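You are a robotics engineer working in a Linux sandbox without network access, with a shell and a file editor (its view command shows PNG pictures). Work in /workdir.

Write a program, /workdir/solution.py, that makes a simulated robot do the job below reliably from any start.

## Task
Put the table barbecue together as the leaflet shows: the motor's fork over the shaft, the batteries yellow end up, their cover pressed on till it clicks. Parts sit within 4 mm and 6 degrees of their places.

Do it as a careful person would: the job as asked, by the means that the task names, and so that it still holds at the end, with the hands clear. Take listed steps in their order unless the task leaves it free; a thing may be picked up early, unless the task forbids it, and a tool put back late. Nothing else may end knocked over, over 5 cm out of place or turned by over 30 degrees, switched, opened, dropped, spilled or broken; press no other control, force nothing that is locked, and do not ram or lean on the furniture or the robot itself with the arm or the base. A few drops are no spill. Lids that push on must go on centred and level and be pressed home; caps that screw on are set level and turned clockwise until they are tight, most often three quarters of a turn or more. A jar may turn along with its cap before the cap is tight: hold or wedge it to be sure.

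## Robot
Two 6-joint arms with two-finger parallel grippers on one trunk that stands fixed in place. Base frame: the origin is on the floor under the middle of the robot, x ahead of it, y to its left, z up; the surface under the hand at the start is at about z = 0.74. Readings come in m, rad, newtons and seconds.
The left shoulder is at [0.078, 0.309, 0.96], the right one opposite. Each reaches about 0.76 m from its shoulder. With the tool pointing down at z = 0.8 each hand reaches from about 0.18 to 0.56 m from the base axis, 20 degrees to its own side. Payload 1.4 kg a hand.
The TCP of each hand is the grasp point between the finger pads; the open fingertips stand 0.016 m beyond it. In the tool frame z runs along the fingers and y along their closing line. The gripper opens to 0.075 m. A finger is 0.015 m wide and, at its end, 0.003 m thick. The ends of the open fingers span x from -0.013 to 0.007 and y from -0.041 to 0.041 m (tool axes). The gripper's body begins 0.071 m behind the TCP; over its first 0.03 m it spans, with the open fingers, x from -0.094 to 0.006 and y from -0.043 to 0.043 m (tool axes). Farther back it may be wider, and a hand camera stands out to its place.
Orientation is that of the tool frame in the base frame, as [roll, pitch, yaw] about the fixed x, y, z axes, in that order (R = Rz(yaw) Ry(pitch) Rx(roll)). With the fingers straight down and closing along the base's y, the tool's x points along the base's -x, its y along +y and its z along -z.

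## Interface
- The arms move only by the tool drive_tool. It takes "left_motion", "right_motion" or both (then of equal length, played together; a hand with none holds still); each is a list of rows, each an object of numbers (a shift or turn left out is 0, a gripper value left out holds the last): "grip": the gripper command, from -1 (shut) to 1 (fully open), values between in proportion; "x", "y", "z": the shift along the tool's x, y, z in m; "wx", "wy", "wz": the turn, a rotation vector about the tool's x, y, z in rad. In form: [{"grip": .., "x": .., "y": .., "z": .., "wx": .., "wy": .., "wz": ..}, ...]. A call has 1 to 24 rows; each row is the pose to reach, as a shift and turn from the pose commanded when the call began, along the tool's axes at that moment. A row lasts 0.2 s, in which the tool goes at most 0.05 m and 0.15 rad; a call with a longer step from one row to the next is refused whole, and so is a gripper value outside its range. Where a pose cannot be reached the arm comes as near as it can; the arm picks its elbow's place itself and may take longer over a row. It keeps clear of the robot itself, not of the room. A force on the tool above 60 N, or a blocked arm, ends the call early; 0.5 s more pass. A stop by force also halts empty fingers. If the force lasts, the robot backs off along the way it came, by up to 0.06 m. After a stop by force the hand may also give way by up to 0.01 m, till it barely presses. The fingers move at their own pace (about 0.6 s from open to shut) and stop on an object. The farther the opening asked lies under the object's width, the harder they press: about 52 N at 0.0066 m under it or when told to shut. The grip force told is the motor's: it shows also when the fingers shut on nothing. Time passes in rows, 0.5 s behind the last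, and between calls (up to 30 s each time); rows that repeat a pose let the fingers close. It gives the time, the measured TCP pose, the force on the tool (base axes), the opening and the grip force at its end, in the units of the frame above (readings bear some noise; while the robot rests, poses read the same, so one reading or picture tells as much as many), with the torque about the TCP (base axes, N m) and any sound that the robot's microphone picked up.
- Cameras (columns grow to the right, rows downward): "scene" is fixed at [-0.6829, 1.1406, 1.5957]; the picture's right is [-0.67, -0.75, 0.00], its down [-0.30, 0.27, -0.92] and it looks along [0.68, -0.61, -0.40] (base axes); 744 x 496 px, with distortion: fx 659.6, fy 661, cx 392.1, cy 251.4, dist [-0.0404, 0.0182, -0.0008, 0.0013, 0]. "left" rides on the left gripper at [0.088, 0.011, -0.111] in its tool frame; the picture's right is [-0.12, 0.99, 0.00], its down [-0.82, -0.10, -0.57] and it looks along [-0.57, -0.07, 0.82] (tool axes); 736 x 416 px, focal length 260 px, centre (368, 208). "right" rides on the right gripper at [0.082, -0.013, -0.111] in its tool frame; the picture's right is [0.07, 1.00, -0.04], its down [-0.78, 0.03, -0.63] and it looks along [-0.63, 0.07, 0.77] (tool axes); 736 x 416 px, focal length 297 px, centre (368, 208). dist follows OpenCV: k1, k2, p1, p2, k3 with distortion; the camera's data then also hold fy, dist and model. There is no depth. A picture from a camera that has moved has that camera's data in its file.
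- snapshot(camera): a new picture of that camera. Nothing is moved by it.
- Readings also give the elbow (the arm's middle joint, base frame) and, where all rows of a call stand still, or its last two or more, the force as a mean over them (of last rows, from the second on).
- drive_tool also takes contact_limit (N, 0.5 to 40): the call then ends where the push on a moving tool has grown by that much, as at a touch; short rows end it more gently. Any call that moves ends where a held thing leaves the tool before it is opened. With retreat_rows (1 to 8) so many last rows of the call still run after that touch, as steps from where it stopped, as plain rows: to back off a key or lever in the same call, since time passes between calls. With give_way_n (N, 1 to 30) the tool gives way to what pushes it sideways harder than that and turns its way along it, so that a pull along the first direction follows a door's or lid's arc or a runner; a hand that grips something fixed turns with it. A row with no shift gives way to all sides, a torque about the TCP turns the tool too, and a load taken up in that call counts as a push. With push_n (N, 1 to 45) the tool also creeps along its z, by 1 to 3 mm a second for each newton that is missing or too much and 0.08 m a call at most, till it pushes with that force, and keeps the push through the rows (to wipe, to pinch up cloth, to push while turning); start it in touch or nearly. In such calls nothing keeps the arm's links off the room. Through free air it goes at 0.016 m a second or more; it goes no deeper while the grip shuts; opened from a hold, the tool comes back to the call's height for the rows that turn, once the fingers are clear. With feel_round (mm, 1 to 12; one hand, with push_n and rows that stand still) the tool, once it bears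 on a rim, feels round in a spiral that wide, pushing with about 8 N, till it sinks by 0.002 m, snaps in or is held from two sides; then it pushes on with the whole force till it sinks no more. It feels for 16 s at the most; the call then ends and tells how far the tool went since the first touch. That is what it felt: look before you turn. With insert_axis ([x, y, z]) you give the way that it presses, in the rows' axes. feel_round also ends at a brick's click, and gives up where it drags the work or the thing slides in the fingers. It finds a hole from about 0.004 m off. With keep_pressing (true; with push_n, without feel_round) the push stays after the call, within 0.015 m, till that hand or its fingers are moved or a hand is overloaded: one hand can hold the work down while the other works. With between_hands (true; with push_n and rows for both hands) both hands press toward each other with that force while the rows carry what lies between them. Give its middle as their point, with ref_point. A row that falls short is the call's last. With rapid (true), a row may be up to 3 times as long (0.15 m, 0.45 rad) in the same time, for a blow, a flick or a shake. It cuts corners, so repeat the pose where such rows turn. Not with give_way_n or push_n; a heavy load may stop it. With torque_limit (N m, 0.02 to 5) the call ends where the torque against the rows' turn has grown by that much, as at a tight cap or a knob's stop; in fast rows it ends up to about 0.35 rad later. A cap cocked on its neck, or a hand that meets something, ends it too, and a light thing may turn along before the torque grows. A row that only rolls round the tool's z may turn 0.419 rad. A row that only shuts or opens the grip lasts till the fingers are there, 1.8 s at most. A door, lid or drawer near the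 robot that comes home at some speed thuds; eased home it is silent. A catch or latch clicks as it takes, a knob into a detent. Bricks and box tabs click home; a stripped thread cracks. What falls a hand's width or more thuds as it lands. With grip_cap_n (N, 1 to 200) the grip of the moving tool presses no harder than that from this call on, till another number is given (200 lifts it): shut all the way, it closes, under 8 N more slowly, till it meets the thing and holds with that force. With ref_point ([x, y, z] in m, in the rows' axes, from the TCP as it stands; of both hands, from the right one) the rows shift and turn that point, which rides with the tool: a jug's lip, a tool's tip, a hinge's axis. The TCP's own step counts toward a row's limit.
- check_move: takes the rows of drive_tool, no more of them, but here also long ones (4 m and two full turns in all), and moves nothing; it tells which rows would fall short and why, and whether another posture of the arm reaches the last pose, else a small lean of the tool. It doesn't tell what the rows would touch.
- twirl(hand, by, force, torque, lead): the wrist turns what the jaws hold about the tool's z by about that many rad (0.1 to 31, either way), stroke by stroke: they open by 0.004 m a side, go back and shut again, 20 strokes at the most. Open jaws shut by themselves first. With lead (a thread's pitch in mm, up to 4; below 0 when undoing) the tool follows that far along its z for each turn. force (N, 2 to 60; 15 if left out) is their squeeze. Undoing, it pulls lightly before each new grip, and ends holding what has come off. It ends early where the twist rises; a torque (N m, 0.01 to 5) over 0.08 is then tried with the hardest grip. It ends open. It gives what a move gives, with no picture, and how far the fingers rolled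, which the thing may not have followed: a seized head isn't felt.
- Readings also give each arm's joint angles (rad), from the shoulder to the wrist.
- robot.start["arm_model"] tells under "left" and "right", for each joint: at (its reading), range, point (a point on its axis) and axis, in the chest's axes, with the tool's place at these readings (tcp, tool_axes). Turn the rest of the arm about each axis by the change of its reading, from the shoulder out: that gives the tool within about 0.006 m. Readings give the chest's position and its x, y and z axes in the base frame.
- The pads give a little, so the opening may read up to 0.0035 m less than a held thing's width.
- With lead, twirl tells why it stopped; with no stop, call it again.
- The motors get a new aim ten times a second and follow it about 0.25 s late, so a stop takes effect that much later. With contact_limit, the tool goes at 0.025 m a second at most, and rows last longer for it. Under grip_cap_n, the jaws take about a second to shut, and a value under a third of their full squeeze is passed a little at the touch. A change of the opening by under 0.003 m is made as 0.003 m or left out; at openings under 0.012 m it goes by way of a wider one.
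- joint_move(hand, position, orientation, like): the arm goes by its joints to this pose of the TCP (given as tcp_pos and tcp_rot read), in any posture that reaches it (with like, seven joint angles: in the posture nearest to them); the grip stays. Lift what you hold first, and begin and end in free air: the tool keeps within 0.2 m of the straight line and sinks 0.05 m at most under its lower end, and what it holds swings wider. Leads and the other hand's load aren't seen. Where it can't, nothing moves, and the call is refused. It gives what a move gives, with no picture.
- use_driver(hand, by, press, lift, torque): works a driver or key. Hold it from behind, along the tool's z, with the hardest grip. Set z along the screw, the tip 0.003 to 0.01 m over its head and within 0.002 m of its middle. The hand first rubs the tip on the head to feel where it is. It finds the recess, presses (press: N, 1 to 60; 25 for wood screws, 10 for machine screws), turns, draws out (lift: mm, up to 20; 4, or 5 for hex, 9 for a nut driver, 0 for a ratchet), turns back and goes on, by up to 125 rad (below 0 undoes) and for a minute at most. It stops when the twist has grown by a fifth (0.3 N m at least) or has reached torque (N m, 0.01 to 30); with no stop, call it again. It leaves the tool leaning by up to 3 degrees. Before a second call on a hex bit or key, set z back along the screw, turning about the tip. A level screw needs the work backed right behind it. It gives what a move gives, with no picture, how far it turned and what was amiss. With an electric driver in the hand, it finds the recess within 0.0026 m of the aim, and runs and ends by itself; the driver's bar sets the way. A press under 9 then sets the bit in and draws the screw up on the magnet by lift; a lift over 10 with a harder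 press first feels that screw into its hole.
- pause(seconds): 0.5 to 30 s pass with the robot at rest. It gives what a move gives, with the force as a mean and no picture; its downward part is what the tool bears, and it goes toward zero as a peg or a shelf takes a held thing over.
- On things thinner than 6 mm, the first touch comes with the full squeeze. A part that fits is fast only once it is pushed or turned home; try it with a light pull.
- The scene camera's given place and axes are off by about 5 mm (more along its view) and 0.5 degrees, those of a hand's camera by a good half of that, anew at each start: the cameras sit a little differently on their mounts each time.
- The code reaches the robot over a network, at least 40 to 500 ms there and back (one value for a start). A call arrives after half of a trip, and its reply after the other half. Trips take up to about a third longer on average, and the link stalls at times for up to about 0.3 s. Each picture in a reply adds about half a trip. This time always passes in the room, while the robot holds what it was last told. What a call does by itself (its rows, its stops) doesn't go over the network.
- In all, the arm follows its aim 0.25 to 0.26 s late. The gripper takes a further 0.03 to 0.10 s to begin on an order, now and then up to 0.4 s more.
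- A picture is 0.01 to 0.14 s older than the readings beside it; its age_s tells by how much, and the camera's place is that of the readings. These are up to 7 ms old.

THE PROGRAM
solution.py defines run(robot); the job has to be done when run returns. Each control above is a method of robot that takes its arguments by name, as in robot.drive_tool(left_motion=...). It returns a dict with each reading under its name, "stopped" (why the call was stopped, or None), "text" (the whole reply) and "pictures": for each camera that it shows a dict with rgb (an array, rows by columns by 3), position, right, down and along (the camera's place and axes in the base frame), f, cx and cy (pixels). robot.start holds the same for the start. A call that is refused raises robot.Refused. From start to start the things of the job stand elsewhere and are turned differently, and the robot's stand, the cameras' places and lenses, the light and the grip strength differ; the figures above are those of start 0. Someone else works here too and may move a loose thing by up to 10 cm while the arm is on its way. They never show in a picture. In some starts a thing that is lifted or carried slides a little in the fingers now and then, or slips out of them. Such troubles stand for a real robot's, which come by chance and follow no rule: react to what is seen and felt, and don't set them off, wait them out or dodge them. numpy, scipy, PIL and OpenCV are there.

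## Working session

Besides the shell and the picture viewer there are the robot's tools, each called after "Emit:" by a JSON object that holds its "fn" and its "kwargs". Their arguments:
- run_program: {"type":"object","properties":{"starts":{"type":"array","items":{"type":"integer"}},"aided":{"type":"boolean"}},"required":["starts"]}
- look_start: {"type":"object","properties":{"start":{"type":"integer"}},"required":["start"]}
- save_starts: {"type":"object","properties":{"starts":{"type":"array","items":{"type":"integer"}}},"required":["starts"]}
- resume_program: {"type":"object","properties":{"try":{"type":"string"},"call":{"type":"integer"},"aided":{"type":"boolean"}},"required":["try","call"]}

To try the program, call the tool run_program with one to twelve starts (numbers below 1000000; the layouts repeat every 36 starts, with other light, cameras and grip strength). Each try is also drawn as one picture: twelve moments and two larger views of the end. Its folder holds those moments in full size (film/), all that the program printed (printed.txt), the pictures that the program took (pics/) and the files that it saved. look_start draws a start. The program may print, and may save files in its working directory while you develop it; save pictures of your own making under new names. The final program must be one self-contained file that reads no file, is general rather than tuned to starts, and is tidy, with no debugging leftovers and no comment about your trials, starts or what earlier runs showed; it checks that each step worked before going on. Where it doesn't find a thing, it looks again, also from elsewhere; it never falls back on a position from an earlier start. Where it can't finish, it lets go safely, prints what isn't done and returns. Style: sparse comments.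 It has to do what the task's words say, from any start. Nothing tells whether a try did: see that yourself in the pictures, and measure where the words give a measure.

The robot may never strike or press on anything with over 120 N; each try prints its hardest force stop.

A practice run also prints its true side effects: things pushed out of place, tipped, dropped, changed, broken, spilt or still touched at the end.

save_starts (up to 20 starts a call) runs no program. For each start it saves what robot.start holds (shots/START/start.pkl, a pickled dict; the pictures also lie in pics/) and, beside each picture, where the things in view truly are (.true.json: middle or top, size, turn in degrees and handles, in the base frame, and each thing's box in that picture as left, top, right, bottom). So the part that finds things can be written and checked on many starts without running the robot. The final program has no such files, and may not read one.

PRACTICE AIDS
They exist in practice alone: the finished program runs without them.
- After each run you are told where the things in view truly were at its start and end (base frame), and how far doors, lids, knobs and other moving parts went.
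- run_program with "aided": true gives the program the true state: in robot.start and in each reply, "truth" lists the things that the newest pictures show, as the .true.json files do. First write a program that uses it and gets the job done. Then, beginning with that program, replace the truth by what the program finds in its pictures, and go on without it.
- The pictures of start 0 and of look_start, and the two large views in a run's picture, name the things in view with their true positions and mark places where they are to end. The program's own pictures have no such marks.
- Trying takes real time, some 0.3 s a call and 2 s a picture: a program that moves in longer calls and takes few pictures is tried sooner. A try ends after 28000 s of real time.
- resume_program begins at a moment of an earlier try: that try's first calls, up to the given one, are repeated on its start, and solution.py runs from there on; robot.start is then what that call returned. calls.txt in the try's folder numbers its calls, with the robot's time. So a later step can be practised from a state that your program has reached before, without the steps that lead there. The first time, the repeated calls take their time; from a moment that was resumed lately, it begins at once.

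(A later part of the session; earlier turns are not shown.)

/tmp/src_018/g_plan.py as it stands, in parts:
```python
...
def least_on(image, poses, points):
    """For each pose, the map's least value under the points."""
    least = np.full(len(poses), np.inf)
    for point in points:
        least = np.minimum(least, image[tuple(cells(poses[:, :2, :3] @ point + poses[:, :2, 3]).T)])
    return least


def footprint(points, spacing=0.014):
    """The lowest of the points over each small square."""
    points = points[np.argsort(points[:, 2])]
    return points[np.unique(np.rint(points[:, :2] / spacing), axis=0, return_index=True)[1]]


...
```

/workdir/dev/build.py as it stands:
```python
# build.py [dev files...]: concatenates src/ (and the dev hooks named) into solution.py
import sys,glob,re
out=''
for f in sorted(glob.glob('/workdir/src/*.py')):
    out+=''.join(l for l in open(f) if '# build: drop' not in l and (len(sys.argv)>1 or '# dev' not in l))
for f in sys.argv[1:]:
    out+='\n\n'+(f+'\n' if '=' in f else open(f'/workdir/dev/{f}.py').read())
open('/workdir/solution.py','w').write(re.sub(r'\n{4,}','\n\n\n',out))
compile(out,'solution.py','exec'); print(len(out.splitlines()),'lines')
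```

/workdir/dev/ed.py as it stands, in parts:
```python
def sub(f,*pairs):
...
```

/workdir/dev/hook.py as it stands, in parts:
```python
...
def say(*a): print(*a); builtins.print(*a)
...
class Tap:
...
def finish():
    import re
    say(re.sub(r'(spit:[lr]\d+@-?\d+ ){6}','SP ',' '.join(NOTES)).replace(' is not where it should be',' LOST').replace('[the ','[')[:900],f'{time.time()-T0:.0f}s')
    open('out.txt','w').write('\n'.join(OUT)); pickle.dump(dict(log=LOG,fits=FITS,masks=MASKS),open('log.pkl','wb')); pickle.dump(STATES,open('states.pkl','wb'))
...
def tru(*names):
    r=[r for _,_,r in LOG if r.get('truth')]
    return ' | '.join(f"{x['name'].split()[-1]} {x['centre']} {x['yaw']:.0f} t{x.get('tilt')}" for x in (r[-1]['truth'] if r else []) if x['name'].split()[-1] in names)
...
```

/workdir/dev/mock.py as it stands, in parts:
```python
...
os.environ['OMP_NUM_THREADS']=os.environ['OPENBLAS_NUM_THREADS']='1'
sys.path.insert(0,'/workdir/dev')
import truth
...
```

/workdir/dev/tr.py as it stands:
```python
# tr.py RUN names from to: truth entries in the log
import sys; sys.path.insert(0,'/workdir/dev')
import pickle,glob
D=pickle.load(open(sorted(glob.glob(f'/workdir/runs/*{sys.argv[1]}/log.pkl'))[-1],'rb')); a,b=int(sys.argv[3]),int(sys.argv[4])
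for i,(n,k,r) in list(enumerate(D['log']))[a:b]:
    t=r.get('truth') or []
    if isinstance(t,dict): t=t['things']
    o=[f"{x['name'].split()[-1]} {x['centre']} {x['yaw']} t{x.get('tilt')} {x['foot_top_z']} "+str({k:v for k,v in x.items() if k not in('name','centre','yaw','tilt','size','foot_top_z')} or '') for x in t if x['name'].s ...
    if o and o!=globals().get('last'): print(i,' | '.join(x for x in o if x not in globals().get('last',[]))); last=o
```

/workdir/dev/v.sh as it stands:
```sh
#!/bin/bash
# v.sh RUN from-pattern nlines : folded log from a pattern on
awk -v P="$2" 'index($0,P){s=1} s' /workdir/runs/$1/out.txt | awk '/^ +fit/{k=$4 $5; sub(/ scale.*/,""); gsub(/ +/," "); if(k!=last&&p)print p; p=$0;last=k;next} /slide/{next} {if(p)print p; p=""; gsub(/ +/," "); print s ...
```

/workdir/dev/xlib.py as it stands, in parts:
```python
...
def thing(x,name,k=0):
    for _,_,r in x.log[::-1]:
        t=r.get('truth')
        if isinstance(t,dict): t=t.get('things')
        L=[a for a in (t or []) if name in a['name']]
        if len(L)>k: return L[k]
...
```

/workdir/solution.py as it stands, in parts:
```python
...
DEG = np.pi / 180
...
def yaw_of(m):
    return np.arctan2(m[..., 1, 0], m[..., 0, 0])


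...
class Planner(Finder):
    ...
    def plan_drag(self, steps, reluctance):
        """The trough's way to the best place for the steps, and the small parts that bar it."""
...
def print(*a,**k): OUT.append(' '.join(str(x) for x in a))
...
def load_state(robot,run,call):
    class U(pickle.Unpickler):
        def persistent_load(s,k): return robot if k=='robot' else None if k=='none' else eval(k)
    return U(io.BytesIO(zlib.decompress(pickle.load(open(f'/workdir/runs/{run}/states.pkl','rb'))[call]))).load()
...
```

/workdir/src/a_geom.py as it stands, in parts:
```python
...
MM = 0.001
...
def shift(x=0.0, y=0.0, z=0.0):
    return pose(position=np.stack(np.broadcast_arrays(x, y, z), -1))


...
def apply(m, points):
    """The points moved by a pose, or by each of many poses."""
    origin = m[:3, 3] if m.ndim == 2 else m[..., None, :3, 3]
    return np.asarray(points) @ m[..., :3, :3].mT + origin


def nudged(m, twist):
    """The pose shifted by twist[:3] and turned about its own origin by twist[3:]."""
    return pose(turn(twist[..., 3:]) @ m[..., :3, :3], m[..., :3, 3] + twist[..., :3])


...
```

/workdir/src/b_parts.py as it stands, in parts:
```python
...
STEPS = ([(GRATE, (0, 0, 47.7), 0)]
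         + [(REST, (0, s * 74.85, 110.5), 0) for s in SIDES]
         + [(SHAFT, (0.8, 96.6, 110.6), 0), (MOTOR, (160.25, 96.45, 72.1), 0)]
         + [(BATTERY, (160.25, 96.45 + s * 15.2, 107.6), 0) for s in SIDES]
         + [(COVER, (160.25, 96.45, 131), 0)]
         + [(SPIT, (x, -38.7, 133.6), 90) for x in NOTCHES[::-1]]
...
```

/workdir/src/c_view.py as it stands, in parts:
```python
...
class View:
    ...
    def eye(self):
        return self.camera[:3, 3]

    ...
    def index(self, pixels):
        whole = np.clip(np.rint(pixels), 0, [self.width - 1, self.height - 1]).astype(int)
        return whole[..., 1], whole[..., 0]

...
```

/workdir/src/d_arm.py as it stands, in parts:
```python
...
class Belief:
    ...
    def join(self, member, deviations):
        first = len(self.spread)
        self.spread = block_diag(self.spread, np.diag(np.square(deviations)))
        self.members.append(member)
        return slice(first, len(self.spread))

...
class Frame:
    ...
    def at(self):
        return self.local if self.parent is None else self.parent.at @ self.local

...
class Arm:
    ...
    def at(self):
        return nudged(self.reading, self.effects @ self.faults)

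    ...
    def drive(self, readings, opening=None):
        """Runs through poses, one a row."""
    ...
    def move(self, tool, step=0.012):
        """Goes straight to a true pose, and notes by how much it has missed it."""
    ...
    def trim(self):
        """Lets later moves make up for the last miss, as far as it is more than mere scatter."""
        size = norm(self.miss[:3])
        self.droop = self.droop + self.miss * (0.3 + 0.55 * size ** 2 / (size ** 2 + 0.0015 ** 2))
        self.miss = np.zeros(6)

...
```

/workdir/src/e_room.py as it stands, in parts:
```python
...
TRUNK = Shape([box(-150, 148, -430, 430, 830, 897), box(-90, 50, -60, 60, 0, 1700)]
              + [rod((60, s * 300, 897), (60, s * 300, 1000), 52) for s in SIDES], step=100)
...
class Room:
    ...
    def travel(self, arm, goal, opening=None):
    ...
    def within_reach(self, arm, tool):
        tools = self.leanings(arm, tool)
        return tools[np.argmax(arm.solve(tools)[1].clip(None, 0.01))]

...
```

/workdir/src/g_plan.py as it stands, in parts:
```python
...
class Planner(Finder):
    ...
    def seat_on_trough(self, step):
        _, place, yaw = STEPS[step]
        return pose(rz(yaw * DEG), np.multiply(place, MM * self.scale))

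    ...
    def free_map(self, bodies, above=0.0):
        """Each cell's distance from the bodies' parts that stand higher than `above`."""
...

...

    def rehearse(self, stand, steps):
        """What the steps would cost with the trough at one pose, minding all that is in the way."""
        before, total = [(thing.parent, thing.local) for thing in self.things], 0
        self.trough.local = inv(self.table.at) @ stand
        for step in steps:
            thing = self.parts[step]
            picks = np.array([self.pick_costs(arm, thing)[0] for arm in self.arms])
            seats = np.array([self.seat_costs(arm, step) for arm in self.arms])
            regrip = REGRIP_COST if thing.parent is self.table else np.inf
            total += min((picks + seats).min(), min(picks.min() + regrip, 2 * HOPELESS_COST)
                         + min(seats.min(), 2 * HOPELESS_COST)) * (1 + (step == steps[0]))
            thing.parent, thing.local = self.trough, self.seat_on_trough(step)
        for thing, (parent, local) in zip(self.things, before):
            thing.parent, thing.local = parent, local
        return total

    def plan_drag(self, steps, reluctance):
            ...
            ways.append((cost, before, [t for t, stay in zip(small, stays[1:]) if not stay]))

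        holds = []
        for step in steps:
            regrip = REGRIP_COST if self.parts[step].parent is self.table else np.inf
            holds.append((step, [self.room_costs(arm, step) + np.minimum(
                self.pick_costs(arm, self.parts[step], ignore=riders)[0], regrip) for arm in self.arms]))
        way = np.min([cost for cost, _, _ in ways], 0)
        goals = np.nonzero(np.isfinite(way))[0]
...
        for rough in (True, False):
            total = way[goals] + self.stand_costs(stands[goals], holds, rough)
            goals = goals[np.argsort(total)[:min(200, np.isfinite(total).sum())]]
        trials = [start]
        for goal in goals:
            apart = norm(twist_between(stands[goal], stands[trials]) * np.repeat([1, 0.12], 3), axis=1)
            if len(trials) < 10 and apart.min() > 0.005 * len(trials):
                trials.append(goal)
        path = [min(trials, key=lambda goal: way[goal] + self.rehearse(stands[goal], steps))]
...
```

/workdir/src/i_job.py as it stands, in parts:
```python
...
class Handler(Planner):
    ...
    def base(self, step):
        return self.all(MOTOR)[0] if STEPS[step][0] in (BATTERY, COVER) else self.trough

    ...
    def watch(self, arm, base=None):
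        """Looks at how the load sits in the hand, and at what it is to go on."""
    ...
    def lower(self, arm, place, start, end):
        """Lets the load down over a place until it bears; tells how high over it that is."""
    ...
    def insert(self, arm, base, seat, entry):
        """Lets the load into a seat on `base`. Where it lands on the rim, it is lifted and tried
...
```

```bash
cd /workdir && cat > /tmp/e1.py <<'E'
import sys; sys.path.insert(0,'/workdir/dev')
from ed import sub
sub('src/g_plan.py',
'''    def rehearse(self, stand, steps):''',
'''    def overhang_costs(self, stands, things):
        """What it costs that the finished barbecue would come near tall things or the robot."""
        outline = footprint(np.concatenate([apply(self.seat_on_trough(step), kind.shape.probes * self.scale)
                                            for step, (kind, _, _) in enumerate(STEPS)]), 0.02)
        room = self.free_map([thing.body for thing in things] + [(TRUNK, np.eye(4))], 0.11)
        return 400 * (0.04 - least_on(room, stands, outline)).clip(0)

    def rehearse(self, stand, steps):''',
'''        goals = np.nonzero(np.isfinite(way))[0]
''',
'''        goals = np.nonzero(np.isfinite(way))[0]
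        way[goals] += self.overhang_costs(stands[goals], rest) * (steps != [0])
''')
E
python /tmp/e1.py && grep -n "STATE\|drag" runs/029_start30/out.txt | head -20; cat dev/md.py | head -30; cat dev/r6.py
```

```text
674:STATE 31
680:STATE 35
686:STATE 43
698:STATE 55
812:STATE 84
813:NOTE drag:l14/14>-109 85
821:STATE 102
848:STATE 109
862:STATE 119
974:STATE 147
988:STATE 158
1091:STATE 177
1105:STATE 186
1208:STATE 205
1222:STATE 214
1287:STATE 230
1303:STATE 239
1403:STATE 255
1415:STATE 264
1527:STATE 285
# md.py layout steps count: mock of recovering a part that lies somewhere on the table
from mock import *
import mock
n=int(sys.argv[1]); job=setup(n); rng=np.random.default_rng(n)
for step in map(int,sys.argv[2].split(',')):
    while len(job.done)<step or any(a.held for a in job.arms) or step and not job.docked: job.act()
    for a in job.arms: job.park(a)
    t=job.parts[step]; line=np.linspace(t.at[:2,3],job.seat(step)[:2,3],10); job.bring_trough=lambda s:False
    for i in range(int(sys.argv[3])):
        k=(i+1)%len(t.kind.lies); lie=job.lying(t.kind.lies[k]); S=pose(rz(rng.uniform(0,7,20000)),np.c_[np.tile(line,(2000,1))+rng.normal(size=(20000,2))*np.linspace(.01,.2,20000)[:,None],np.full(20000,job.level)]); S=S[(least_on(job.free_map([x.body for x in job.things if x is not t]),S,footprint(apply(lie,t.kind.shape.probes)))>.008)&(S[:,0,3]>.22)][0]@lie
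        t.attach(job.table,S,STANDING); t.fallen=True; t.tried.clear(); job.done.discard(step); EV.clear(); job.bad=2; t0=time.time(); p=t.at[:2,3],round(yaw_of(S@inv(lie))/DEG)
        try:
            for _ in range(14):
                if step in job.done: break
                try: job.act()
                except Trouble as e: job.take_in(e)
        except Trouble: EV.append('FAIL %s %s'%([np.isfinite(job.pick_costs(a,t)[0]).sum().item() for a in job.arms],[np.isfinite(job.seat_costs(a,step)[t.kind.holds.rows[:,6]>4.4]).sum().item() for a in job.arms]))
        builtins.print(n,step,'lie',k,*p,f'{time.time()-t0:.0f}s',*EV,flush=True)
        for a in job.arms: a.held=None
        job.suppose_seated(step); job.done.add(step); t.fallen=False; job.bad=0
def run(robot):
    tap=Tap(robot)
    try:
        job=load_state(tap,RUN,CALL)
        for t in job.things: t.pulls=getattr(t,'pulls',0)
        job.take_stock=lambda:0; job.__dict__.pop('take_stock'); Job.take_stock=lambda s:0
        act=Job.act; Job.act=lambda s:len(s.done)<UNTIL and len(LOG)<globals().get('MOST',300) and act(s)
        job.work()
    except Exception: say(traceback.format_exc()[-500:])
    finish()
```

```bash
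cd /workdir && python dev/build.py hook r0 && cat > /tmp/t1.py <<'E'
import sys,time; sys.path.insert(0,'/workdir')
import solution as S, builtins
from solution import *
for run,call in (('029_start30',84),('029_start20',None),('029_start24',None)):
    if call is None:
        L=open(f'/workdir/runs/{run}/out.txt').read().split('\n'); k=max(i for i,l in enumerate(L) if l.startswith('NOTE drag')); call=int([l for l in L[:k] if l.startswith('STATE')][-1].split()[1])
    job=load_state(None,run,call); t=time.time()
    path,barring=job.plan_drag([k for k in range(1,15) if k not in job.done],2)
    builtins.print(run,len(path),path[-1][:2,3],yaw_of(path[-1])/DEG,barring,job.overhang_costs(path[-1:],[]),time.time()-t)
E
python /tmp/t1.py
```

```text
2696 lines
029_start30 15 [ 0.38 -0.02] -117.62741852161352 [] [0.] 40.96254086494446
029_start20 7 [ 0.35 -0.16] -93.79969096923462 [] [0.] 42.640448808670044
029_start24 9 [0.36 0.03] -166.0815305560787 [] [0.] 37.93956518173218
```

```bash
cd /workdir && sed -n 20,224p src/e_room.py
```

```text
        self.arms = [Arm(robot, self.belief, side) for side in HANDS]
        self.scene, self.unknown = None, 0.0

    @property
    def scale(self):
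        return self.belief.scale

    @property
    def level(self):
        return self.table.at[2, 3]

    def other(self, arm):
        return self.arms[arm is self.arms[0]]

    def all(self, kind):
        return [thing for thing in self.things if thing.kind is kind]

    def add(self, kind, at, deviations):
        """Takes note of a thing on the table, and of what it holds if it is a rack."""
        thing = Thing(kind, self.table, inv(self.table.at) @ at, deviations)
        self.things += [thing] + [Thing(part, thing, shift(*np.multiply(place, MM * self.scale)), loose)
                                  for part, place, loose in STOCK.get(kind, ())]
        return thing

    # seeing

    def look(self, arm=None):
        """A new picture from a hand, or from the scene camera, without the robot in it."""
        name = arm.side if arm else "scene"
        picture = self.robot.snapshot(camera=name)["pictures"][name]
        if arm:
            arm.stand_at(camera_pose(picture) @ inv(arm.mount))
        elif self.scene is None:
            self.scene = Frame(self.belief, None, camera_pose(picture), sigmas(8, 8, 8, .5, .5, .5))
        frame = arm.camera if arm else self.scene
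        view = View(picture, frame.at)
        view.frame, view.reading = frame, arm and arm.reading
        if arm:
            gripper = gripper_shape(arm.width)
            if arm.finger_views < 4 and arm.width > 0.05 and not arm.held:
                self.find_fingers(arm, view, gripper)
            for hull in gripper.hulls:
                view.blank(apply(arm.at, hull), 16 if hull[:, 2].max() < -0.05 else 3)
        for hull in TRUNK.hulls:
            view.blank(hull)
        for seen in [self.other(arm)] if arm else self.arms:
            centres, radii, _ = seen.balls(seen.angles, seen.width)
            upper = np.linspace(*seen.links(seen.angles)[0][:2], 7)
            view.blank_balls(np.r_[centres, upper], np.r_[radii, [0.04] * 7] + 0.012)
        return view

    def find_fingers(self, arm, view, gripper):
        """The fingers' outline tells how the camera truly sits on the hand."""
        slope = arm.slope() - lever(arm.at[:3, 3] - view.eye) @ arm.camera.slope()
        noise = np.diag(sigmas(0.3, 0.3, 0.3, 0.3, 0.3, 0.3) ** 2)
        fit = fit_shape(view, gripper, arm.at, slope @ self.belief.spread @ slope.T + noise, 1)
        if fit.over(0.4):
            self.accept(view, arm, fit, slope, noise)
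            arm.finger_views += 1

    def restored(self, view):
        """The view, with its camera placed by all that is known now."""
        if view.reading is not None:
            view.frame.parent.stand_at(view.reading)
        view.camera = view.frame.at
        return view

    def expect(self, view, thing):
        """How the thing's pose in the picture follows from the states, and the picture's noise."""
        self.restored(view)
        sight = thing.at[:3, 3] - view.eye
        slope = thing.slope() - lever(sight) @ view.frame.slope()
        slope[:3, 0] -= sight
        blur = 0.1 * MM + 0.25 * norm(sight) / view.f
        return slope, np.diag([blur] * 3 + [blur / thing.kind.shape.extent] * 3) ** 2

    def accept(self, view, frame, fit, slope, noise):
        surprise = twist_between(frame.at, fit.at)
        noise = noise + np.diag(np.repeat(0.08 * norm(surprise.reshape(2, 3), axis=1), 3)) ** 2
        self.belief.update(slope, noise, fit.information, fit.information @ surprise + fit.pull)
        view.camera = view.frame.at

    def whole(self, thing, riders):
        into = inv(thing.body[1])
        return thing.kind.shape.joined([(t.kind.shape, into @ t.body[1]) for t in riders])

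    def fit(self, view, thing, tries=20, doubt=np.zeros(6)):
        """Fits a thing, and with the trough the parts that sit snugly on it."""
        slope, noise = self.expect(view, thing)
        extra = both(thing.parent.at[:3, :3]) * doubt
        spread = slope @ self.belief.spread @ slope.T + noise + extra @ extra.T
        snug = [t for t in self.things
                if thing.kind is TROUGH and t.kind in (REST, MOTOR, COVER) and t.rides_on(thing)]
        others = [t.body for t in self.things if t is not thing and t not in snug]
        return fit_shape(view, self.whole(thing, snug), thing.at, spread, self.scale, others, tries)

    def observe(self, view, thing, doubt=None, tries=20):
        """Corrects the belief by the thing's edges. With `doubt` it may have moved that far.
        Tells whether the thing was seen, or None if the picture cannot show it."""
        shaded = thing.kind is GRATE and isinstance(thing.parent, Thing)
        fit, plain = self.fit(view, thing, tries), thing.kind.plain - 0.11 * shaded
        if fit.length < 50:
            return None
        for widening, least in ((1, plain), (2.5, plain + 0.12)) if doubt is not None else ():
            moved = self.fit(view, thing, 100 if fit.score > 0.55 else 500, widening * doubt)
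            if (moved.over(max(least, fit.score + 0.02 + 15 / fit.length))
                    and moved.evidence > 1.1 * fit.evidence):
                thing.loosen(widening * doubt)
                fit = moved
            if fit.over(plain):
                break
        if fit.over(plain):
            self.accept(view, thing, fit, *self.expect(view, thing))
        return fit.over(plain)

    def track(self, view, thing):
        """Observes a thing that may have moved a little, and first what it rests on, which
        vouches for it if it is hidden."""
        doubt, vouched = PUSHED + JOLTED * thing.fallen, None
        if isinstance(thing.parent, Thing):
            doubt, vouched = RATTLED, self.track(view, thing.parent)
        thing.loosen(0.05 * doubt)
        seen = self.observe(view, thing, doubt)
        return vouched if seen is None else seen

    def track_load(self, view, thing, carried=True):
        """A rod in the hand is seen along its length, which does not show how far it sticks out."""
        doubt = sigmas(2, 0.2, 2, 0.3, 0.16 / thing.kind.shape.extent, 0.3)
        if carried:
            self.mind_swivel(view, thing)
            if thing.kind is not SHAFT:
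                self.mind_slide(view, thing, -0.012 * UP)
        before, is_rod = thing.local, thing.kind in (SHAFT, SPIT)
        self.observe(view, thing, doubt if carried and not is_rod else None)
        thing.local = thing.local @ shift((inv(thing.local) @ before)[0, 3] * is_rod)

    def fits(self, view, thing, poses, tries, doubt):
        """Fits a thing from each of some poses."""
        before, fits = thing.local, []
        for thing.local in inv(thing.parent.at) @ poses:
            fits.append(self.fit(view, thing, tries, doubt))
        thing.local = before
        return fits

    def evidence(self, views, thing, poses, tries, doubt=np.zeros(6)):
        """How well the pictures bear out each of some poses of a thing."""
        gains = np.zeros(len(poses))
        for view in views:
            gains += [fit.evidence for fit in self.fits(view, thing, poses, tries, doubt)]
        print('  slide', gains.round())  # dev
        return gains

    def choose(self, views, thing, poses, tries, doubt=np.zeros(6)):
        """Moves a thing to the one of the poses that the pictures bear out clearly better, if any."""
        choices = inv(thing.parent.at) @ [thing.at, *poses]
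        gains = self.evidence(views, thing, [thing.at, *poses], tries, doubt)
        gains[0] += 12 + 0.05 * abs(gains[0])
        thing.local = choices[gains.argmax()]
        return gains.argmax()

    def mind_offset(self, views, thing):
        """Notes how far a long part lies from the middle of its rack."""
        offsets = np.arange(-24, 25, 4) * MM
        gains = self.evidence(views, thing, thing.at @ shift(offsets), 10) + 40 * (offsets == 0)
        thing.local = thing.local @ shift(np.average(offsets, weights=np.exp((gains - gains.max()) / 20)))

    def mind_slide(self, view, thing, way, tries=4):
        """Notes how far along a way the thing has slid, if it has."""
        z = thing.at[2, 3]  # dev
        if self.choose([view], thing, pose(position=np.linspace(way / 8, way, 8)) @ thing.at, tries):
            note(f'slid{(z - thing.at[2, 3]) / MM:.0f}')  # dev
            thing.loosen(sigmas(0.7, 0, 1, 0, 0.5, 0))

    def mind_swivel(self, view, thing):
        """Notes if a load has clearly turned between the pads."""
        pads, doubt = thing.parent.at @ shift(z=PAD), sigmas(1, 0, 1, 0, 1.5, 0)
        turns = pose(ry(np.r_[0, np.outer(SIDES, np.arange(4, 25, 4)).ravel()] * DEG))
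        fits = self.fits(view, thing, pads @ turns @ inv(pads) @ thing.at, 10, doubt)
        best = max(fits, key=lambda fit: fit.evidence)
        if best.over(fits[0].score + 0.15) and best.evidence > fits[0].evidence + 80:
            note(f'swivel{norm(twist_between(best.at, thing.at)[3:]) / DEG:.0f}')  # dev
            thing.local = inv(thing.parent.at) @ best.at
            thing.loosen(doubt)

    def mind_jolt(self, views, thing):
        """Notes if a thing lies askew on its seat, or beside it."""
        poses = [self.fit(view, thing, 200, widening * JOLTED).at for view in views for widening in (1, 2.5)]
        poses = [at for at in poses if at[2, 3] > thing.at[2, 3] - 0.002]
        if poses and self.choose(views, thing, poses, 10, JOLTED / 4):
            thing.loosen(JOLTED)

    def mind_twins(self, views, thing):
        """Turns a thing round in the belief if the pictures show it the other way round."""
        def evidence(view, local):
            thing.local = local
            if thing.kind is not BATTERY:
                return self.fit(view, thing).evidence
            ends = apply(thing.body[1], [[0, 0, 0.039], [0, 0, 0.008]])
            axis, sight = thing.at[:3, 2], unit(self.restored(view).eye - ends[0])
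            facing = sight - axis * (axis @ sight)
            yellow = view.lab()[view.index(view.project(ends + 0.012 * unit(facing))[0])][:, 2]
            return (yellow[0] - yellow[1]) * view.shows(ends).all() * (norm(facing) > 0.4)

        doubted = thing.kind is BATTERY or thing.fallen
        choices = [thing.local @ twin for twin in [np.eye(4)] + thing.kind.twins
```

```bash
cd /workdir && cat dev/rel.py; grep -n "NOTE" runs/029_start24/out.txt | sed -n '/spit:/,$p' | cut -d: -f2- | tr '\n' ';' | cut -c1-900; echo; grep -n "NOTE" runs/029_start29/out.txt | sed -n '/cover:/,/spit:/p' | cut -d: -f2- | tr '\n' ';'
```

```text
# rel.py RUN name [a b]: truth of a part in the trough's axes over time (aided runs)
import sys,pickle,glob; sys.path.insert(0,'/workdir/src')
from b_parts import *
np.set_printoptions(precision=1,suppress=True,linewidth=200)
D=pickle.load(open(sorted(glob.glob(f'/workdir/runs/*{sys.argv[1]}/log.pkl'))[-1],'rb')); last=None
a,b=map(int,sys.argv[3:5]) if len(sys.argv)>3 else (0,10**6)
for i,(_,_,r) in list(enumerate(D['log']))[a:b]:
    N={}
    for x in r.get('truth') or []: N.setdefault(x['name'].split()[-1],[]).append(x)
    if 'trough' not in N: continue
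    t=N['trough'][0]; s=t['size'][0]/.312
    M=pose(rz(t['yaw']*DEG),(*t['centre'][:2],t['foot_top_z'][0]+.002))@shift(-.025*s,-.0225*s)
    o=' '.join(f"{apply(inv(M),x['centre'])/s/MM} {wrap(x['yaw']-t['yaw'],180):.0f} t{x['tilt']}" for x in N.get(sys.argv[2],[]) if norm(apply(inv(M),x['centre'])[:2])<.2)
    if o and o!=last: print(i,o); last=o
NOTE spit:l2@0 454;NOTE slid9 467;NOTE spit:l2@0 482;NOTE slid10 494;NOTE spit:l25@10 509;NOTE slid6 521;NOTE spit:l25@10 536;NOTE slid12 548;NOTE spit:l3@10 563;NOTE spit:l3@10 590;NOTE guard:r68@0 620;

NOTE cover:r13@0 374;NOTE x 397;NOTE x 407;NOTE x 418;NOTE x 428;NOTE x 439;NOTE ? 455;NOTE ? 460;NOTE [the battery cover is not where it should be #466] 466;NOTE found[0 1 0 0 0 0] 472;NOTE cover:r13@0 481;NOTE press14! 520;NOTE spit:l3@10 531;
```

```bash
cd /workdir && X='rack' dev/v.sh 029_start24 "NOTE spit:l25@10 536" 32; python dev/tr.py 029_start24 spit 536 563 | cut -c1-260 | tail -8; echo; X='down|motor|trough' dev/v.sh 029_start29 "NOTE cover:r13@0 374" 60; python dev/rel.py 029_start29 cover 374 530
```

```text
NOTE spit:l25@10 536
 fit 2106 pic 537 spit 0.59/684 d [ 0.5 -0.6 -0.1 0. -0. 0.2]
 fit 2110 pic 540 spit 0.57/691 d [ 0.1 -0.1 -0.2 -0. 0.1 0.1]
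 width 0.004 miss [ 0.6 0.43 -0.57 -0.04 -0.06 0.11]
 offset [ 0.74 -1.12 -0.74 -0.14 0.05 0.11]
 fit 2111 pic 543 spit 0.43/432 d [ 0.7 -0.3 -1.2 0.1 -0.3 -0.4]
STATE 544
 fit 2113 pic 547 trough 0.63/3867 d [-0. -0.4 -0.4 -0.1 0.1 -0. ]
 fit 2135 pic 547 spit 0.76/427 d [ 0.6 -0.7 -0.1 0.2 0.1 0. ]
NOTE slid12 548
 fit 2136 pic 547 spit 0.75/427 d [ 0.6 -0.8 0. 0. 0. 0. ]
 over [-0. -0.] [-0.46 -0.12 28.02 -0.16 0.32 0.15] miss [-0.14 0.32 -1.65 0.24 0.27 0.15] [-0.4 0.2 -1.6]
 fit 2138 pic 549 trough 0.61/4122 d [ 0.4 -0.1 0.3 -0.1 -0.1 -0. ]
 fit 2161 pic 549 spit 0.76/427 d [ 0.4 -0.7 0.1 0.3 0.1 0. ]
 over [-0. -0.] [ 0.05 0.81 24.67 0.23 0. -0.19] miss [ 0.59 0.21 0.1 0.09 -0.2 -0.2 ] [ 0.6 -1.4 -0.8]
 over [-0. -0.] [-0.75 0.16 20.72 0.17 0.11 -0.19] miss [-0.28 0.66 0.11 0.17 -0.11 -0.2 ] [ 1.2 -2. 0.4]
 down 16 [-0.15 -0.35 1.91 -0.03 -0.25 -0.31] [ 0. 0.4 -0.5]
 down 12 [-0.03 0.2 2.72 -0.03 -0.25 -0.31] [0.4 0.4 0.7]
 down 8 [ 0.09 0.54 0.73 0.07 -0.21 -0.31] [ 0.2 -0.6 -0.3]
 down 4 [-0.39 -0.01 1.03 -0.03 -0.25 -0.43] [ 0.4 -0.6 -0.5]
 down 0 [-0.17 -0.17 0.5 0.09 -0.26 -0.36] [-2.1 1. -1. ]
 fit 2163 pic 557 trough 0.63/3849 d [-0.6 -0.5 0. -0. 0. -0.1]
 fit 2186 pic 557 spit 0.75/408 d [ 0.4 -0.8 -0.6 0. 0. -0. ]
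 lowered [-0.2 0.9 0.3 0.3 -0.1 -0.3]
 fit 2188 pic 562 trough 0.62/3884 d [-0.5 0.7 0.2 0. 0.3 0.1]
 fit 2193 pic 562 spit 0.76/591 d [ 1.3 -0.2 0.1 -0.1 -0. 0.2]
 end spit [True] [ 0.3 1.7 0. -0. -0.1 0.2]
STATE 562
 cost 0.1 0.1
NOTE spit:l3@10 563
 fit 2197 pic 564 spit 0.56/733 d [ 0.1 -0. -0.3 0. 0. -0. ]
 fit 2201 pic 567 spit 0.60/736 d [ 0. 0. -0.1 0. -0. -0. ]
550 spit [0.354, 0.095, 0.906] -155.0 t12 [0.877, 0.936] 
551 spit [0.353, 0.095, 0.902] -155.0 t12 [0.873, 0.932] 
552 spit [0.354, 0.095, 0.899] -155.0 t12 [0.869, 0.929] 
553 spit [0.354, 0.095, 0.896] -156.0 t12 [0.866, 0.926] 
554 spit [0.354, 0.095, 0.89] -156.0 t12 [0.86, 0.92] 
555 spit [0.353, 0.095, 0.886] -155.0 t12 [0.857, 0.916] 
556 spit [0.353, 0.095, 0.882] -155.0 t12 [0.853, 0.912] 
558 spit [0.354, 0.095, 0.873] -156.0 t9 [0.857, 0.888] 

NOTE cover:r13@0 374
 fit 1881 pic 375 battery cover 0.83/464 d [ 3.2 1. 0.4 0.2 -0. 0.2]
 fit 1883 pic 378 battery cover 0.87/504 d [-0.3 1.1 -0.2 0.2 -0.1 0.2]
 width 0.0397 miss [-1.24 0.61 -1.56 0.25 0.09 0.15]
 offset [-0.99 -0.58 0.13 0.1 -0.2 -0.08]
 fit 1884 pic 381 battery cover 0.86/399 d [ 0.1 0.8 1.2 -0.2 -0.2 -0. ]
STATE 382
 TIGHT -0.66 at 83/84 all 19 noload 23 arms 269 trough 19 [ 0.05 1.33 -1.12 -0.25 -0.03 -1.58] [ 0.91 0.39 -0.1 -0.34 -0.04 0.91]
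 fit 1886 pic 385 trough 0.64/3564 d [ 0.3 1.6 -0.2 0.3 0. -0.1]
 fit 1888 pic 385 motor 0.65/215 d [ 0.6 -0.2 0. 0.3 0.1 0.1]
 fit 1912 pic 385 battery cover 0.83/403 d [ 0. -0.2 0.2 -0.3 -0.1 -0. ]
 over [-0. -0.] [ 0.01 0.25 39.19 0.16 0.07 -0.14] miss [-0.01 -0.2 -0.17 -0.14 -0.11 -0.14] [1.2 1.3 0. ]
 fit 1914 pic 387 trough 0.63/3576 d [ 0. 0.1 -0.2 0.2 0.1 -0.1]
 fit 1916 pic 387 motor 0.67/207 d [ 0.5 -0.3 0. 0.3 0.1 0.1]
 fit 1940 pic 387 battery cover 0.83/403 d [-0. -0. 0. -0. -0. -0.]
 over [-0. -0.] [ 0.39 -0.03 34.06 0.3 0.1 -0.11] miss [-0.49 0.06 -0.31 -0.25 -0.17 -0.12] [ 1. -0.6 0.7]
 over [-0. -0.] [ 0.52 0.28 28.95 -0. -0.01 -0.18] miss [-0.44 -0.39 -1.44 -0. 0.02 -0.18] [ 0.8 2.7 -0.1]
 down 25 [-1.04 -0.06 -1.18 0.15 -0.06 -0.13] [ 0.7 0.1 -0.2]
 down 21 [-0.39 -0.63 -0.91 0.18 -0.17 -0.24] [ 0.1 -0.1 0. ]
 down 17 [-0.54 -0.69 0.06 0.18 -0.17 -0.24] [-1.4 0. -0.1]
 down 13 [-0.29 -0.36 -0.36 0.16 -0.06 -0.13] [-1.3 -1.8 0.1]
 down 9 [-0.35 -0.43 -0.19 0.19 -0.17 -0.24] [0.1 0.5 0.9]
 down 5 [ 0.3 -0.5 0.08 0.08 -0.19 -0.13] [0.9 2.9 5.5]
 down 1 [ 0.34 -0.87 3.16 -0.03 -0.69 -0.02] [-0.3 2.4 10. ]
NOTE x 397
 over [-0.4 -0.4] [-0.23 0.06 33.94 0.04 0.27 -0.01] miss [-0.17 -0.49 -0.42 0.04 -0.27 -0.02] [-0.3 0. 0.2]
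 over [-0.4 -0.4] [-0.08 -0.03 30.12 0.04 0.27 -0.01] miss [-0.33 -0.44 -0.23 0.04 -0.27 -0.02] [ 0.5 -0.4 0.1]
 down 25 [-0.13 -0.51 -0.06 -0.17 -0.15 -0.02] [-0.2 0.6 0.3]
 down 21 [ 0.12 -0.58 -0.88 -0.32 -0.01 -0.02] [-1.8 -1.9 -1.3]
 down 17 [-0.44 0.05 -0.5 -0.34 0.05 0.1 ] [-1. -0.9 -1. ]
 down 13 [ 0.11 -0.62 -0.22 -0.2 -0.03 -0.02] [ 0.1 -0.1 0.8]
 down 9 [-0.45 -0.79 -0.25 -0.19 -0.03 -0.02] [-2.6 -1.8 0.2]
 down 5 [-0.41 -0.86 -0.17 -0.19 -0.03 -0.02] [-1.1 -0.6 3. ]
 down 1 [ 0.14 -1.23 3.1 -0.34 -0.36 -0.02] [1.2 2. 9.5]
NOTE x 407
 fit 1942 pic 408 trough 0.62/3547 d [-0.3 0.8 0.2 0.3 0.1 -0.1]
 fit 1944 pic 408 motor 0.65/201 d [ 0.5 -0.3 0. 0.3 0.1 0. ]
 fit 1968 pic 408 battery cover 0.82/400 d [ 0.1 -0.1 0.1 -0.1 -0.1 0. ]
 over [-0. -1.2] [ 1.25 -0.35 32.9 0.36 0.02 0.16] miss [-1.07 -0.98 -1.5 -0.35 -0.12 0.15] [2.1 1.9 0.5]
 over [-0. -1.2] [ 0.2 -1.7 30.87 -0.4 -0.09 -0.04] miss [-0.23 0.27 0.47 0.35 0.19 -0.02] [-0.3 -0.8 0.4]
 down 25 [-0.23 0.78 0.55 0.31 0.12 0.09] [ 0. -0.4 1. ]
 down 21 [-0.38 0.12 0.73 0.39 0.08 -0.02] [ 0.3 0. -1. ]
 down 17 [-0.34 -0.15 1. 0.45 0.1 -0.02] [0.3 0.2 1.6]
 down 13 [-0.69 0.18 0.68 0.36 0.2 0.21] [0.1 0.4 1.1]
 down 9 [0.25 0.3 0.86 0.47 0.05 0.09] [-0.4 -0.4 1. ]
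 down 5 [-0.91 0.33 1.13 0.37 0.2 0.21] [0.1 0.5 0.5]
 down 1 [-0.26 -1.04 3.51 0.04 -0.12 0.09] [0.1 1.5 8.1]
NOTE x 418
 over [-1.2 -0. ] [-1.52 -0.64 34.28 -0.38 0.02 -0.04] miss [ 0.19 0.55 -0.1 0.36 0.07 -0.02] [-0.4 0.1 0.8]
 over [-1.2 -0. ] [-1.23 0.15 29.87 -0.39 0.02 0.08] miss [ 0.12 -0.3 -0.51 0.37 0.08 0.09] [1. 0.7 1.3]
 down 25 [1.02 0.31 0.17 0.1 0.19 0.09] [-0.5 0.2 0.5]
 down 21 [-0.23 -0.46 0.25 0.02 0.29 0.09] [-1.5 -0.5 0.3]
 down 17 [-0.79 -0.33 0.53 0.02 0.29 0.21] [ 0.1 0.2 -0.6]
 down 13 [-0.55 -0.8 0.41 -0.01 0.4 0.1 ] [0.7 1. 0.1]
 down 9 [-0.3 -0.17 0.69 0.16 0.21 0.09] [-0.7 -0.5 0.7]
 down 5 [ 0.04 -0.24 0.16 0.02 0.29 0.09] [-0.5 -0.7 2.4]
 down 1 [ 0.58 -0.92 3.24 -0.15 0.07 0.09] [-0.1 2. 8. ]
NOTE x 428
 fit 1970 pic 429 trough 0.64/3649 d [ 0. 0.3 0.2 0.3 0.1 -0.2]
 fit 1972 pic 429 motor 0.63/217 d [ 0.6 -0.4 -0. 0.5 0.2 0.1]
383 [-68.4 137.8 336.6] -83 t48
384 [160.4  95.7 197.1] 0 t0
386 [161.1  94.4 186.8] 0 t0
387 [161.4  95.4 186.8] 0 t0
388 [161.4  95.4 181.7] 0 t0
389 [162.1  94.1 175.5] 0 t1
390 [162.1  94.1 171.4] 0 t1
391 [162.1  94.1 167.3] 0 t1
392 [162.4  95.1 164.2] 0 t1
393 [162.1  94.1 160.1] 0 t1
394 [162.1  94.1 156. ] 0 t1
395 [161.1  94.4 152.9] 0 t1
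396 [160.4  95.7 151.9] 0 t1
397 [161.1  94.4 182.7] 0 t0
398 [161.1  94.4 181.7] 0 t0
399 [161.1  94.4 177.6] 0 t1
400 [161.1  94.4 172.4] 0 t0
401 [161.1  94.4 168.3] 0 t0
402 [161.1  94.4 164.2] 0 t0
403 [161.1  94.4 160.1] 0 t0
404 [161.4  95.4 156. ] 0 t0
405 [161.4  95.4 151.9] 0 t0
407 [160.2  94.7 184.7] 0 t0
409 [161.4  95.4 179.6] 0 t0
410 [161.6  92.1 178.6] 0 t1
411 [161.6  92.1 173.4] 0 t1
412 [161.9  93.1 169.3] 0 t1
413 [161.9  93.1 165.2] 0 t1
414 [161.9  93.1 161.1] 0 t1
415 [160.9  93.4 157. ] 0 t1
416 [161.9  93.1 153.9] 0 t1
417 [162.1  94.1 152.9] 0 t1
418 [160.6  92.4 185.8] 0 t1
419 [159.9  93.7 181.7] 0 t1
420 [160.2  94.7 177.6] 0 t1
421 [158.9  93.9 173.4] 0 t1
422 [160.2  94.7 169.3] 0 t1
423 [160.4  95.7 165.2] 0 t1
424 [160.4  95.7 161.1] 0 t1
425 [160.2  94.7 157. ] 0 t1
426 [160.2  94.7 152.9] 0 t1
427 [160.2  94.7 151.9] 0 t0
428 [159.9  93.7 185.8] 0 t1
430 [161.4  95.4 181.7] 0 t1
431 [161.4  95.4 177.6] 0 t1
432 [161.4  95.4 173.4] 0 t1
433 [161.4  95.4 169.3] 0 t1
434 [160.4  95.7 164.2] 0 t1
435 [161.4  95.4 161.1] 0 t1
436 [160.4  95.7 157. ] 0 t1
437 [160.4  95.7 152.9] 0 t1
438 [160.7  96.6 151.9] 0 t1
439 [160.7  96.6 184.7] 0 t1
440 [161.7  96.4 181.7] 0 t1
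441 [161.4  95.4 178.6] 0 t1
442 [161.1  94.4 173.4] 0 t1
443 [162.4  95.1 169.3] 0 t1
444 [162.4  95.1 165.2] 0 t1
445 [162.4  95.1 161.1] 0 t1
446 [161.1  94.4 156. ] 0 t1
447 [162.4  95.1 152.9] 0 t1
448 [162.4  95.1 151.9] 0 t0
450 [165.1  93.3 151.9] 1 t14
451 [165.8  92.1 150.9] 1 t21
491 [165.8  92.1 185.8] 1 t21
492 [163.1  93.9 192.9] -1 t1
494 [160.9  97.6 187.8] -1 t1
496 [160.7  96.6 181.7] 0 t1
497 [160.4  95.7 178.6] 0 t1
498 [160.4  95.7 173.4] 0 t1
499 [160.7  96.6 168.3] 0 t1
500 [160.7  96.6 164.2] 0 t1
501 [160.4  95.7 160.1] 0 t1
502 [160.7  96.6 156. ] 0 t1
503 [160.4  95.7 151.9] 0 t1
504 [160.7  96.6 148.8] 0 t1
505 [160.7  96.6 146.8] 0 t1
507 [160.4  95.7 146.8] -1 t0
519 [160.4  95.7 145.7] -1 t1
520 [160.4  95.7 145.7] -1 t0
```

```bash
cd /workdir && python dev/rel.py 029_start29 battery 300 530 | cut -c1-120 | tail -32; X='down|motor|trough|over|twins' dev/v.sh 029_start29 "NOTE battery:r79" 30; python dev/rel.py 029_start29 motor 255 530 | tail -12
```

```text
311 [161.4 111.3 143.7] -29 t0
312 [162.4 111.1 138.6] -29 t0
313 [162.4 111.1 134.4] -29 t0
314 [162.4 111.1 131.4] -29 t0
316 [160.2 110.6 131.4] -29 t0
353 [160.2 110.6 131.4] -29 t0 [ 66.5 153.7 198.1] 34 t3
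354 [160.2 110.6 131.4] -29 t0 [161.9  81.4 181.7] -69 t0
356 [160.2 110.6 131.4] -29 t0 [161.7  80.4 175.5] -69 t0
358 [160.2 110.6 131.4] -29 t0 [160.4  79.7 169.3] -69 t0
359 [160.2 110.6 131.4] -29 t0 [161.4  79.5 164.2] -69 t0
360 [160.2 110.6 131.4] -29 t0 [161.1  78.5 159.1] -69 t0
361 [160.2 110.6 131.4] -29 t0 [161.1  78.5 155. ] -69 t0
362 [160.2 110.6 131.4] -29 t0 [161.1  78.5 151.9] -69 t0
363 [160.2 110.6 131.4] -29 t0 [161.1  78.5 147.8] -69 t0
364 [160.2 110.6 131.4] -29 t0 [161.1  78.5 143.7] -69 t0
365 [160.2 110.6 131.4] -29 t0 [161.1  78.5 138.6] -69 t0
366 [160.2 110.6 131.4] -29 t0 [161.1  78.5 134.4] -69 t0
367 [160.2 110.6 131.4] -29 t0 [161.1  78.5 131.4] -69 t0
369 [160.2 110.6 131.4] -29 t0 [160.1  78.7 131.4] -68 t0
396 [159.2 110.9 131.4] -29 t1 [159.4  80.  131.4] -68 t1
397 [160.2 110.6 131.4] -29 t0 [160.4  79.7 131.4] -68 t0
406 [159.2 110.9 131.4] -29 t1 [160.4  79.7 131.4] -68 t1
407 [160.2 110.6 131.4] -29 t0 [160.4  79.7 131.4] -68 t0
417 [160.4 111.6 131.4] -29 t0 [160.4  79.7 131.4] -68 t0
418 [160.2 110.6 131.4] -29 t0 [160.4  79.7 131.4] -68 t0
427 [159.4 111.9 131.4] -29 t0 [160.4  79.7 131.4] -68 t0
428 [160.2 110.6 131.4] -29 t0 [160.4  79.7 131.4] -68 t0
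438 [159.4 111.9 131.4] -29 t1 [160.4  79.7 131.4] -68 t1
439 [160.2 110.6 131.4] -29 t0 [160.4  79.7 131.4] -68 t0
448 [160.4 111.6 131.4] -29 t0 [160.4  79.7 131.4] -68 t0
450 [160.2 110.6 131.4] -29 t0 [160.4  79.7 131.4] -68 t0
489 [160.4 111.6 131.4] -29 t0 [161.4  79.5 131.4] -68 t0
NOTE battery:r79@0 342
 fit 1782 pic 344 battery 0.83/260 d [ 1.8 -1.3 0.3 -0.2 -0. -0.2]
 twins battery [36.36 0. ]
 fit 1784 pic 347 battery 0.86/249 d [-0.1 -0.3 0. -0.1 0. 0.2]
 twins battery [ 34.32 -34.63]
 width 0.023 miss [ 0.4 -0.22 0.37 0.01 -0.12 -0.3 ]
 offset [ 0.02 0.18 -0.57 -0.1 -0.17 -0. ]
 fit 1785 pic 350 battery 0.89/194 d [-0. 0.1 0.3 -0.1 -0.2 0. ]
STATE 352
 fit 1787 pic 355 trough 0.63/3894 d [-0.9 1.2 1. 0.4 -0.1 0.1]
 fit 1789 pic 355 motor 0.69/438 d [ 0.7 0.3 0.2 -0.1 0.4 0.1]
 fit 1813 pic 355 battery 0.92/194 d [-0.1 0.2 0. 0.2 0.2 0. ]
 over [-0. -0.] [ 0.57 -0.49 42.02 0.08 0.1 -0.07] miss [-0.76 0.39 1.2 -0.04 -0.11 -0.08] [ 0.3 -0.9 0.2]
 fit 1815 pic 357 trough 0.62/3967 d [-1.2 1. -0.3 0.1 -0. 0.1]
 fit 1817 pic 357 motor 0.73/400 d [ 0.6 0.5 -0. -0.3 -0. 0.2]
 fit 1841 pic 357 battery 0.93/194 d [-0.1 0.1 0.1 0.1 0.1 -0. ]
 over [-0. -0.] [-0.07 0.02 36.02 0.14 0.12 -0.18] miss [-0.03 0.09 0.22 -0.1 -0.15 -0.19] [0. 0.5 0. ]
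 over [-0. -0.] [-0.12 0.35 31.39 -0.15 -0.06 0.15] miss [ 0.29 -0.44 -0.49 0.1 0.09 0.16] [-4. -2. -0.6]
 down 27 [ 0.26 0.32 -0.3 0.19 -0.06 0.16] [-0.7 1.3 -0.3]
 down 23 [-0.21 0.57 -0.1 0.23 -0.11 0.22] [-1. -0.3 -0.6]
 down 19 [ 0.22 0.12 0.38 0.17 -0. 0.16] [ 0.5 -0.1 -0.3]
 down 15 [ 0.35 -0.14 0.37 0.2 -0.05 0.11] [ 1. 0.5 -0.4]
 down 11 [ 0.08 0.21 0.06 0.08 -0.06 0.11] [-0.2 0.7 1.1]
 down 7 [ 0.41 0.15 -0.05 0.08 -0.06 0.11] [-0.5 -0.3 0.9]
 down 3 [ 0.14 -0.11 -0.57 0.21 -0.05 0.06] [ 0.6 0.8 -0.7]
 down 0 [ 0.36 -0.35 -0.34 0.21 -0.05 0.06] [0. 0. 0.1]
 fit 1843 pic 368 trough 0.64/4241 d [ 0.9 -1.5 0.1 0.1 -0. -0.2]
 fit 1845 pic 368 motor 0.64/273 d [ 0.9 -0.3 0. 0.2 0.2 0. ]
 fit 1869 pic 368 battery 0.90/131 d [-0.1 0.3 0.6 -0. -0. 0. ]
 lowered [ 0.3 -0.6 -0.2 0. 0.1 0.2]
282 [155.9  94.7 104.7] -1 t0
284 [155.9  94.7 104.7] 0 t0
316 [154.9  95.  104.7] 0 t0
396 [154.9  95.  104.7] 0 t1
397 [154.9  95.  104.7] 0 t0
406 [154.9  95.  104.7] 0 t1
407 [154.9  95.  104.7] 0 t0
417 [155.2  96.  105.7] 0 t0
418 [154.9  95.  104.7] 0 t0
427 [155.2  96.  104.7] 0 t0
438 [154.2  96.3 105.7] 0 t1
439 [155.2  96.  104.7] 0 t0
```

```bash
cd /workdir; sed -n '/def stand_at/,$p' src/d_arm.py
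```

```text
    def stand_at(self, reading):
        angles = self.joints_for(reading)[0]
        kept = np.exp(-norm(angles - self.angles) / 0.8)
        self.belief.fade(slice(self.span.stop - 6, self.span.stop), kept,
                         DRIFT * np.sqrt(1 - kept ** 2))
        self.faults[-6:] *= kept
        self.reading, self.angles, self.effects = reading, angles, self.sensitivity(angles)

    # motion

    def note(self, reply):
        self.reply = reply
        axes = Rotation.from_euler("xyz", reply[f"{self.side}_tcp_rot"]).as_matrix()
        self.stand_at(pose(axes, reply[f"{self.side}_tcp_pos"]))
        self.width = reply[f"{self.side}_gripper_width"]
        self.force = np.array(reply[f"{self.side}_contact_force"])  # dev
        self.clicked |= any(sound in str(reply.get("heard")) for sound in ("snap", "click"))

    def hold(self, thing):
        self.held, self.held_width, self.clicked = thing, self.width, False

    def drive(self, readings, opening=None):
        """Runs through poses, one a row."""
        for first in range(0, len(readings), 24):
            goals = np.asarray(readings[first:first + 24])
            rows = [dict(zip(("x", "y", "z", "wx", "wy", "wz"), row))
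                    for row in twist_between(np.eye(4), inv(self.command) @ goals).tolist()]
            if opening is not None:
                rows[0]["grip"] = float(np.clip(2 * opening / WIDEST - 1, -1, 1))
            self.note(self.robot.drive_tool(**{f"{self.side}_motion": rows}))
            self.command = goals[-1]
            stopped = self.reply["stopped"] or "out of reach" in self.reply["text"]
            if stopped:
                self.command, self.in_step = self.reading, False
            if self.held and self.width < 0.4 * self.held_width:
                raise Lost(self.held)
            if stopped:
                raise Trouble(f"the {self.side} arm was stopped")

    def move(self, tool, step=0.012):
        """Goes straight to a true pose, and notes by how much it has missed it."""
        self.aim, wanted = tool, self.reading_for(tool)
        way = twist_between(self.command, nudged(wanted, -self.droop))
        count = int(max(norm(way[:3]) / step, norm(way[3:]) / 0.08)) + 1
        shares = np.r_[np.arange(1, count), count - 0.25, count] / count
        self.drive(nudged(self.command, shares[:, None] * way))
        self.miss = twist_between(wanted, self.reading)

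    def trim(self):
        """Lets later moves make up for the last miss, as far as it is more than mere scatter."""
        size = norm(self.miss[:3])
        self.droop = self.droop + self.miss * (0.3 + 0.55 * size ** 2 / (size ** 2 + 0.0015 ** 2))
        self.miss = np.zeros(6)

    def follow(self, path, pace):
        """Goes along a path of joint angles, starting and ending gently."""
        path, self.droop = np.r_[[self.joints_for(self.command)[0]], path[1:]], np.zeros(6)
        tools = self.links(path)[2]
        steps = twist_between(tools[:-1], tools[1:])
        rows = np.maximum(norm(steps[:, :3], axis=1) / 0.05, norm(steps[:, 3:], axis=1) / 0.15)
        done = np.r_[0, np.cumsum(rows + 1e-6)]
        count = int(done[-1] / pace) + 4
        speeds = np.minimum(np.minimum(np.arange(count) + 1, count - np.arange(count)) / 3, 1)
        wanted = np.cumsum(speeds) / speeds.sum() * done[-1]
        angles = np.stack([np.interp(wanted, done, joint) for joint in path.T], -1)
        self.drive(self.links(angles)[2])
        self.miss = twist_between(self.command, self.reading)

    def fall_in_step(self):
        """After a stop the commanded pose is not known exactly; a joint move sets it anew."""
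        try:
            self.note(self.robot.joint_move(
                hand=self.side, position=self.command[:3, 3].tolist(),
                orientation=Rotation.from_matrix(self.command[:3, :3]).as_euler("xyz").tolist(),
                like=self.reply[f"{self.side}_joint angles"]))
            self.in_step = True
        except self.robot.Refused:
            self.command = self.reading
        self.miss = twist_between(self.command, self.reading)

    def push(self, force):
        self.note(self.robot.drive_tool(**{f"{self.side}_motion": [{}] * 8}, push_n=force))
        self.command, self.in_step = self.reading, False

    def jaws(self, opening):
        self.drive([self.command] * 2, opening)
```

```bash
cd /workdir && cat > dev/r8.py <<'E'
def run(robot):
    tap=Tap(robot)
    try:
        s=load_state(tap,RUN,CALL); arm=[a for a in s.arms if a.held][0]; thing=arm.held; step=s.parts.index(thing); base=s.base(step)
        seat=inv(base.at)@s.seat(step); rng=np.random.default_rng(1)
        tool=lambda aside,h: s.within_reach(arm, base.at @ seat @ shift(*aside, h) @ inv(thing.local))
        s.travel(arm,tool((0,0),.048)); s.watch(arm,base); arm.trim(); arm.move(tool((0,0),.04),.004); s.watch(arm,base); arm.trim(); arm.move(tool((0,0),.034),.004); arm.trim()
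        res={}
        for k in range(24):
            R,Y,P=[(2.5,0,3),(2.5,1,1.5),(4,1,1.5),(4,0,3)][k%4]
            a=(k//4)*1.05+.3; aside=np.array([np.cos(a),np.sin(a)])*1.5*MM
            arm.move(tool(aside,.014),.004)
            place=base.at@seat@shift(*aside); h=[s.lower(arm,place,.011,0.001)]
            for j in range(2):
                if h[-1]<.004: break
                t=np.arange(1,25)/24; r=R*MM*np.sin(np.pi*t); w=6*np.pi*t*(-1)**j
                arm.move(shift(z=h[-1]-P*MM)@place@inv(thing.local),.003)
                arm.drive(nudged(arm.command,np.c_[r*np.cos(w),r*np.sin(w),0*t,0*t,0*t,Y*DEG*np.sin(10*np.pi*t)]))
                h.append(s.lower(arm,place,.003,0.001))
            res.setdefault((R,Y,P),[]).append('/'.join(f'{x/MM:.0f}' for x in h))
            if arm.clicked: say('clicked'); break
            arm.move(tool(aside,.014),.004)
            if k%4==3: s.watch(arm,base)
        for k,v in res.items(): say(k,*v)
        say(tru('motor','trough'))
    except Exception: say(traceback.format_exc()[-500:])
    finish()
E
python dev/build.py hook 'RUN,CALL="029_start29",382' r8; grep -A12 "NOTE cover:" runs/029_start24/out.txt | grep STATE;  grep -A12 "NOTE cover:l3@" runs/029_start27/out.txt | grep STATE
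```

```text
2721 lines
STATE 376
STATE 387
```

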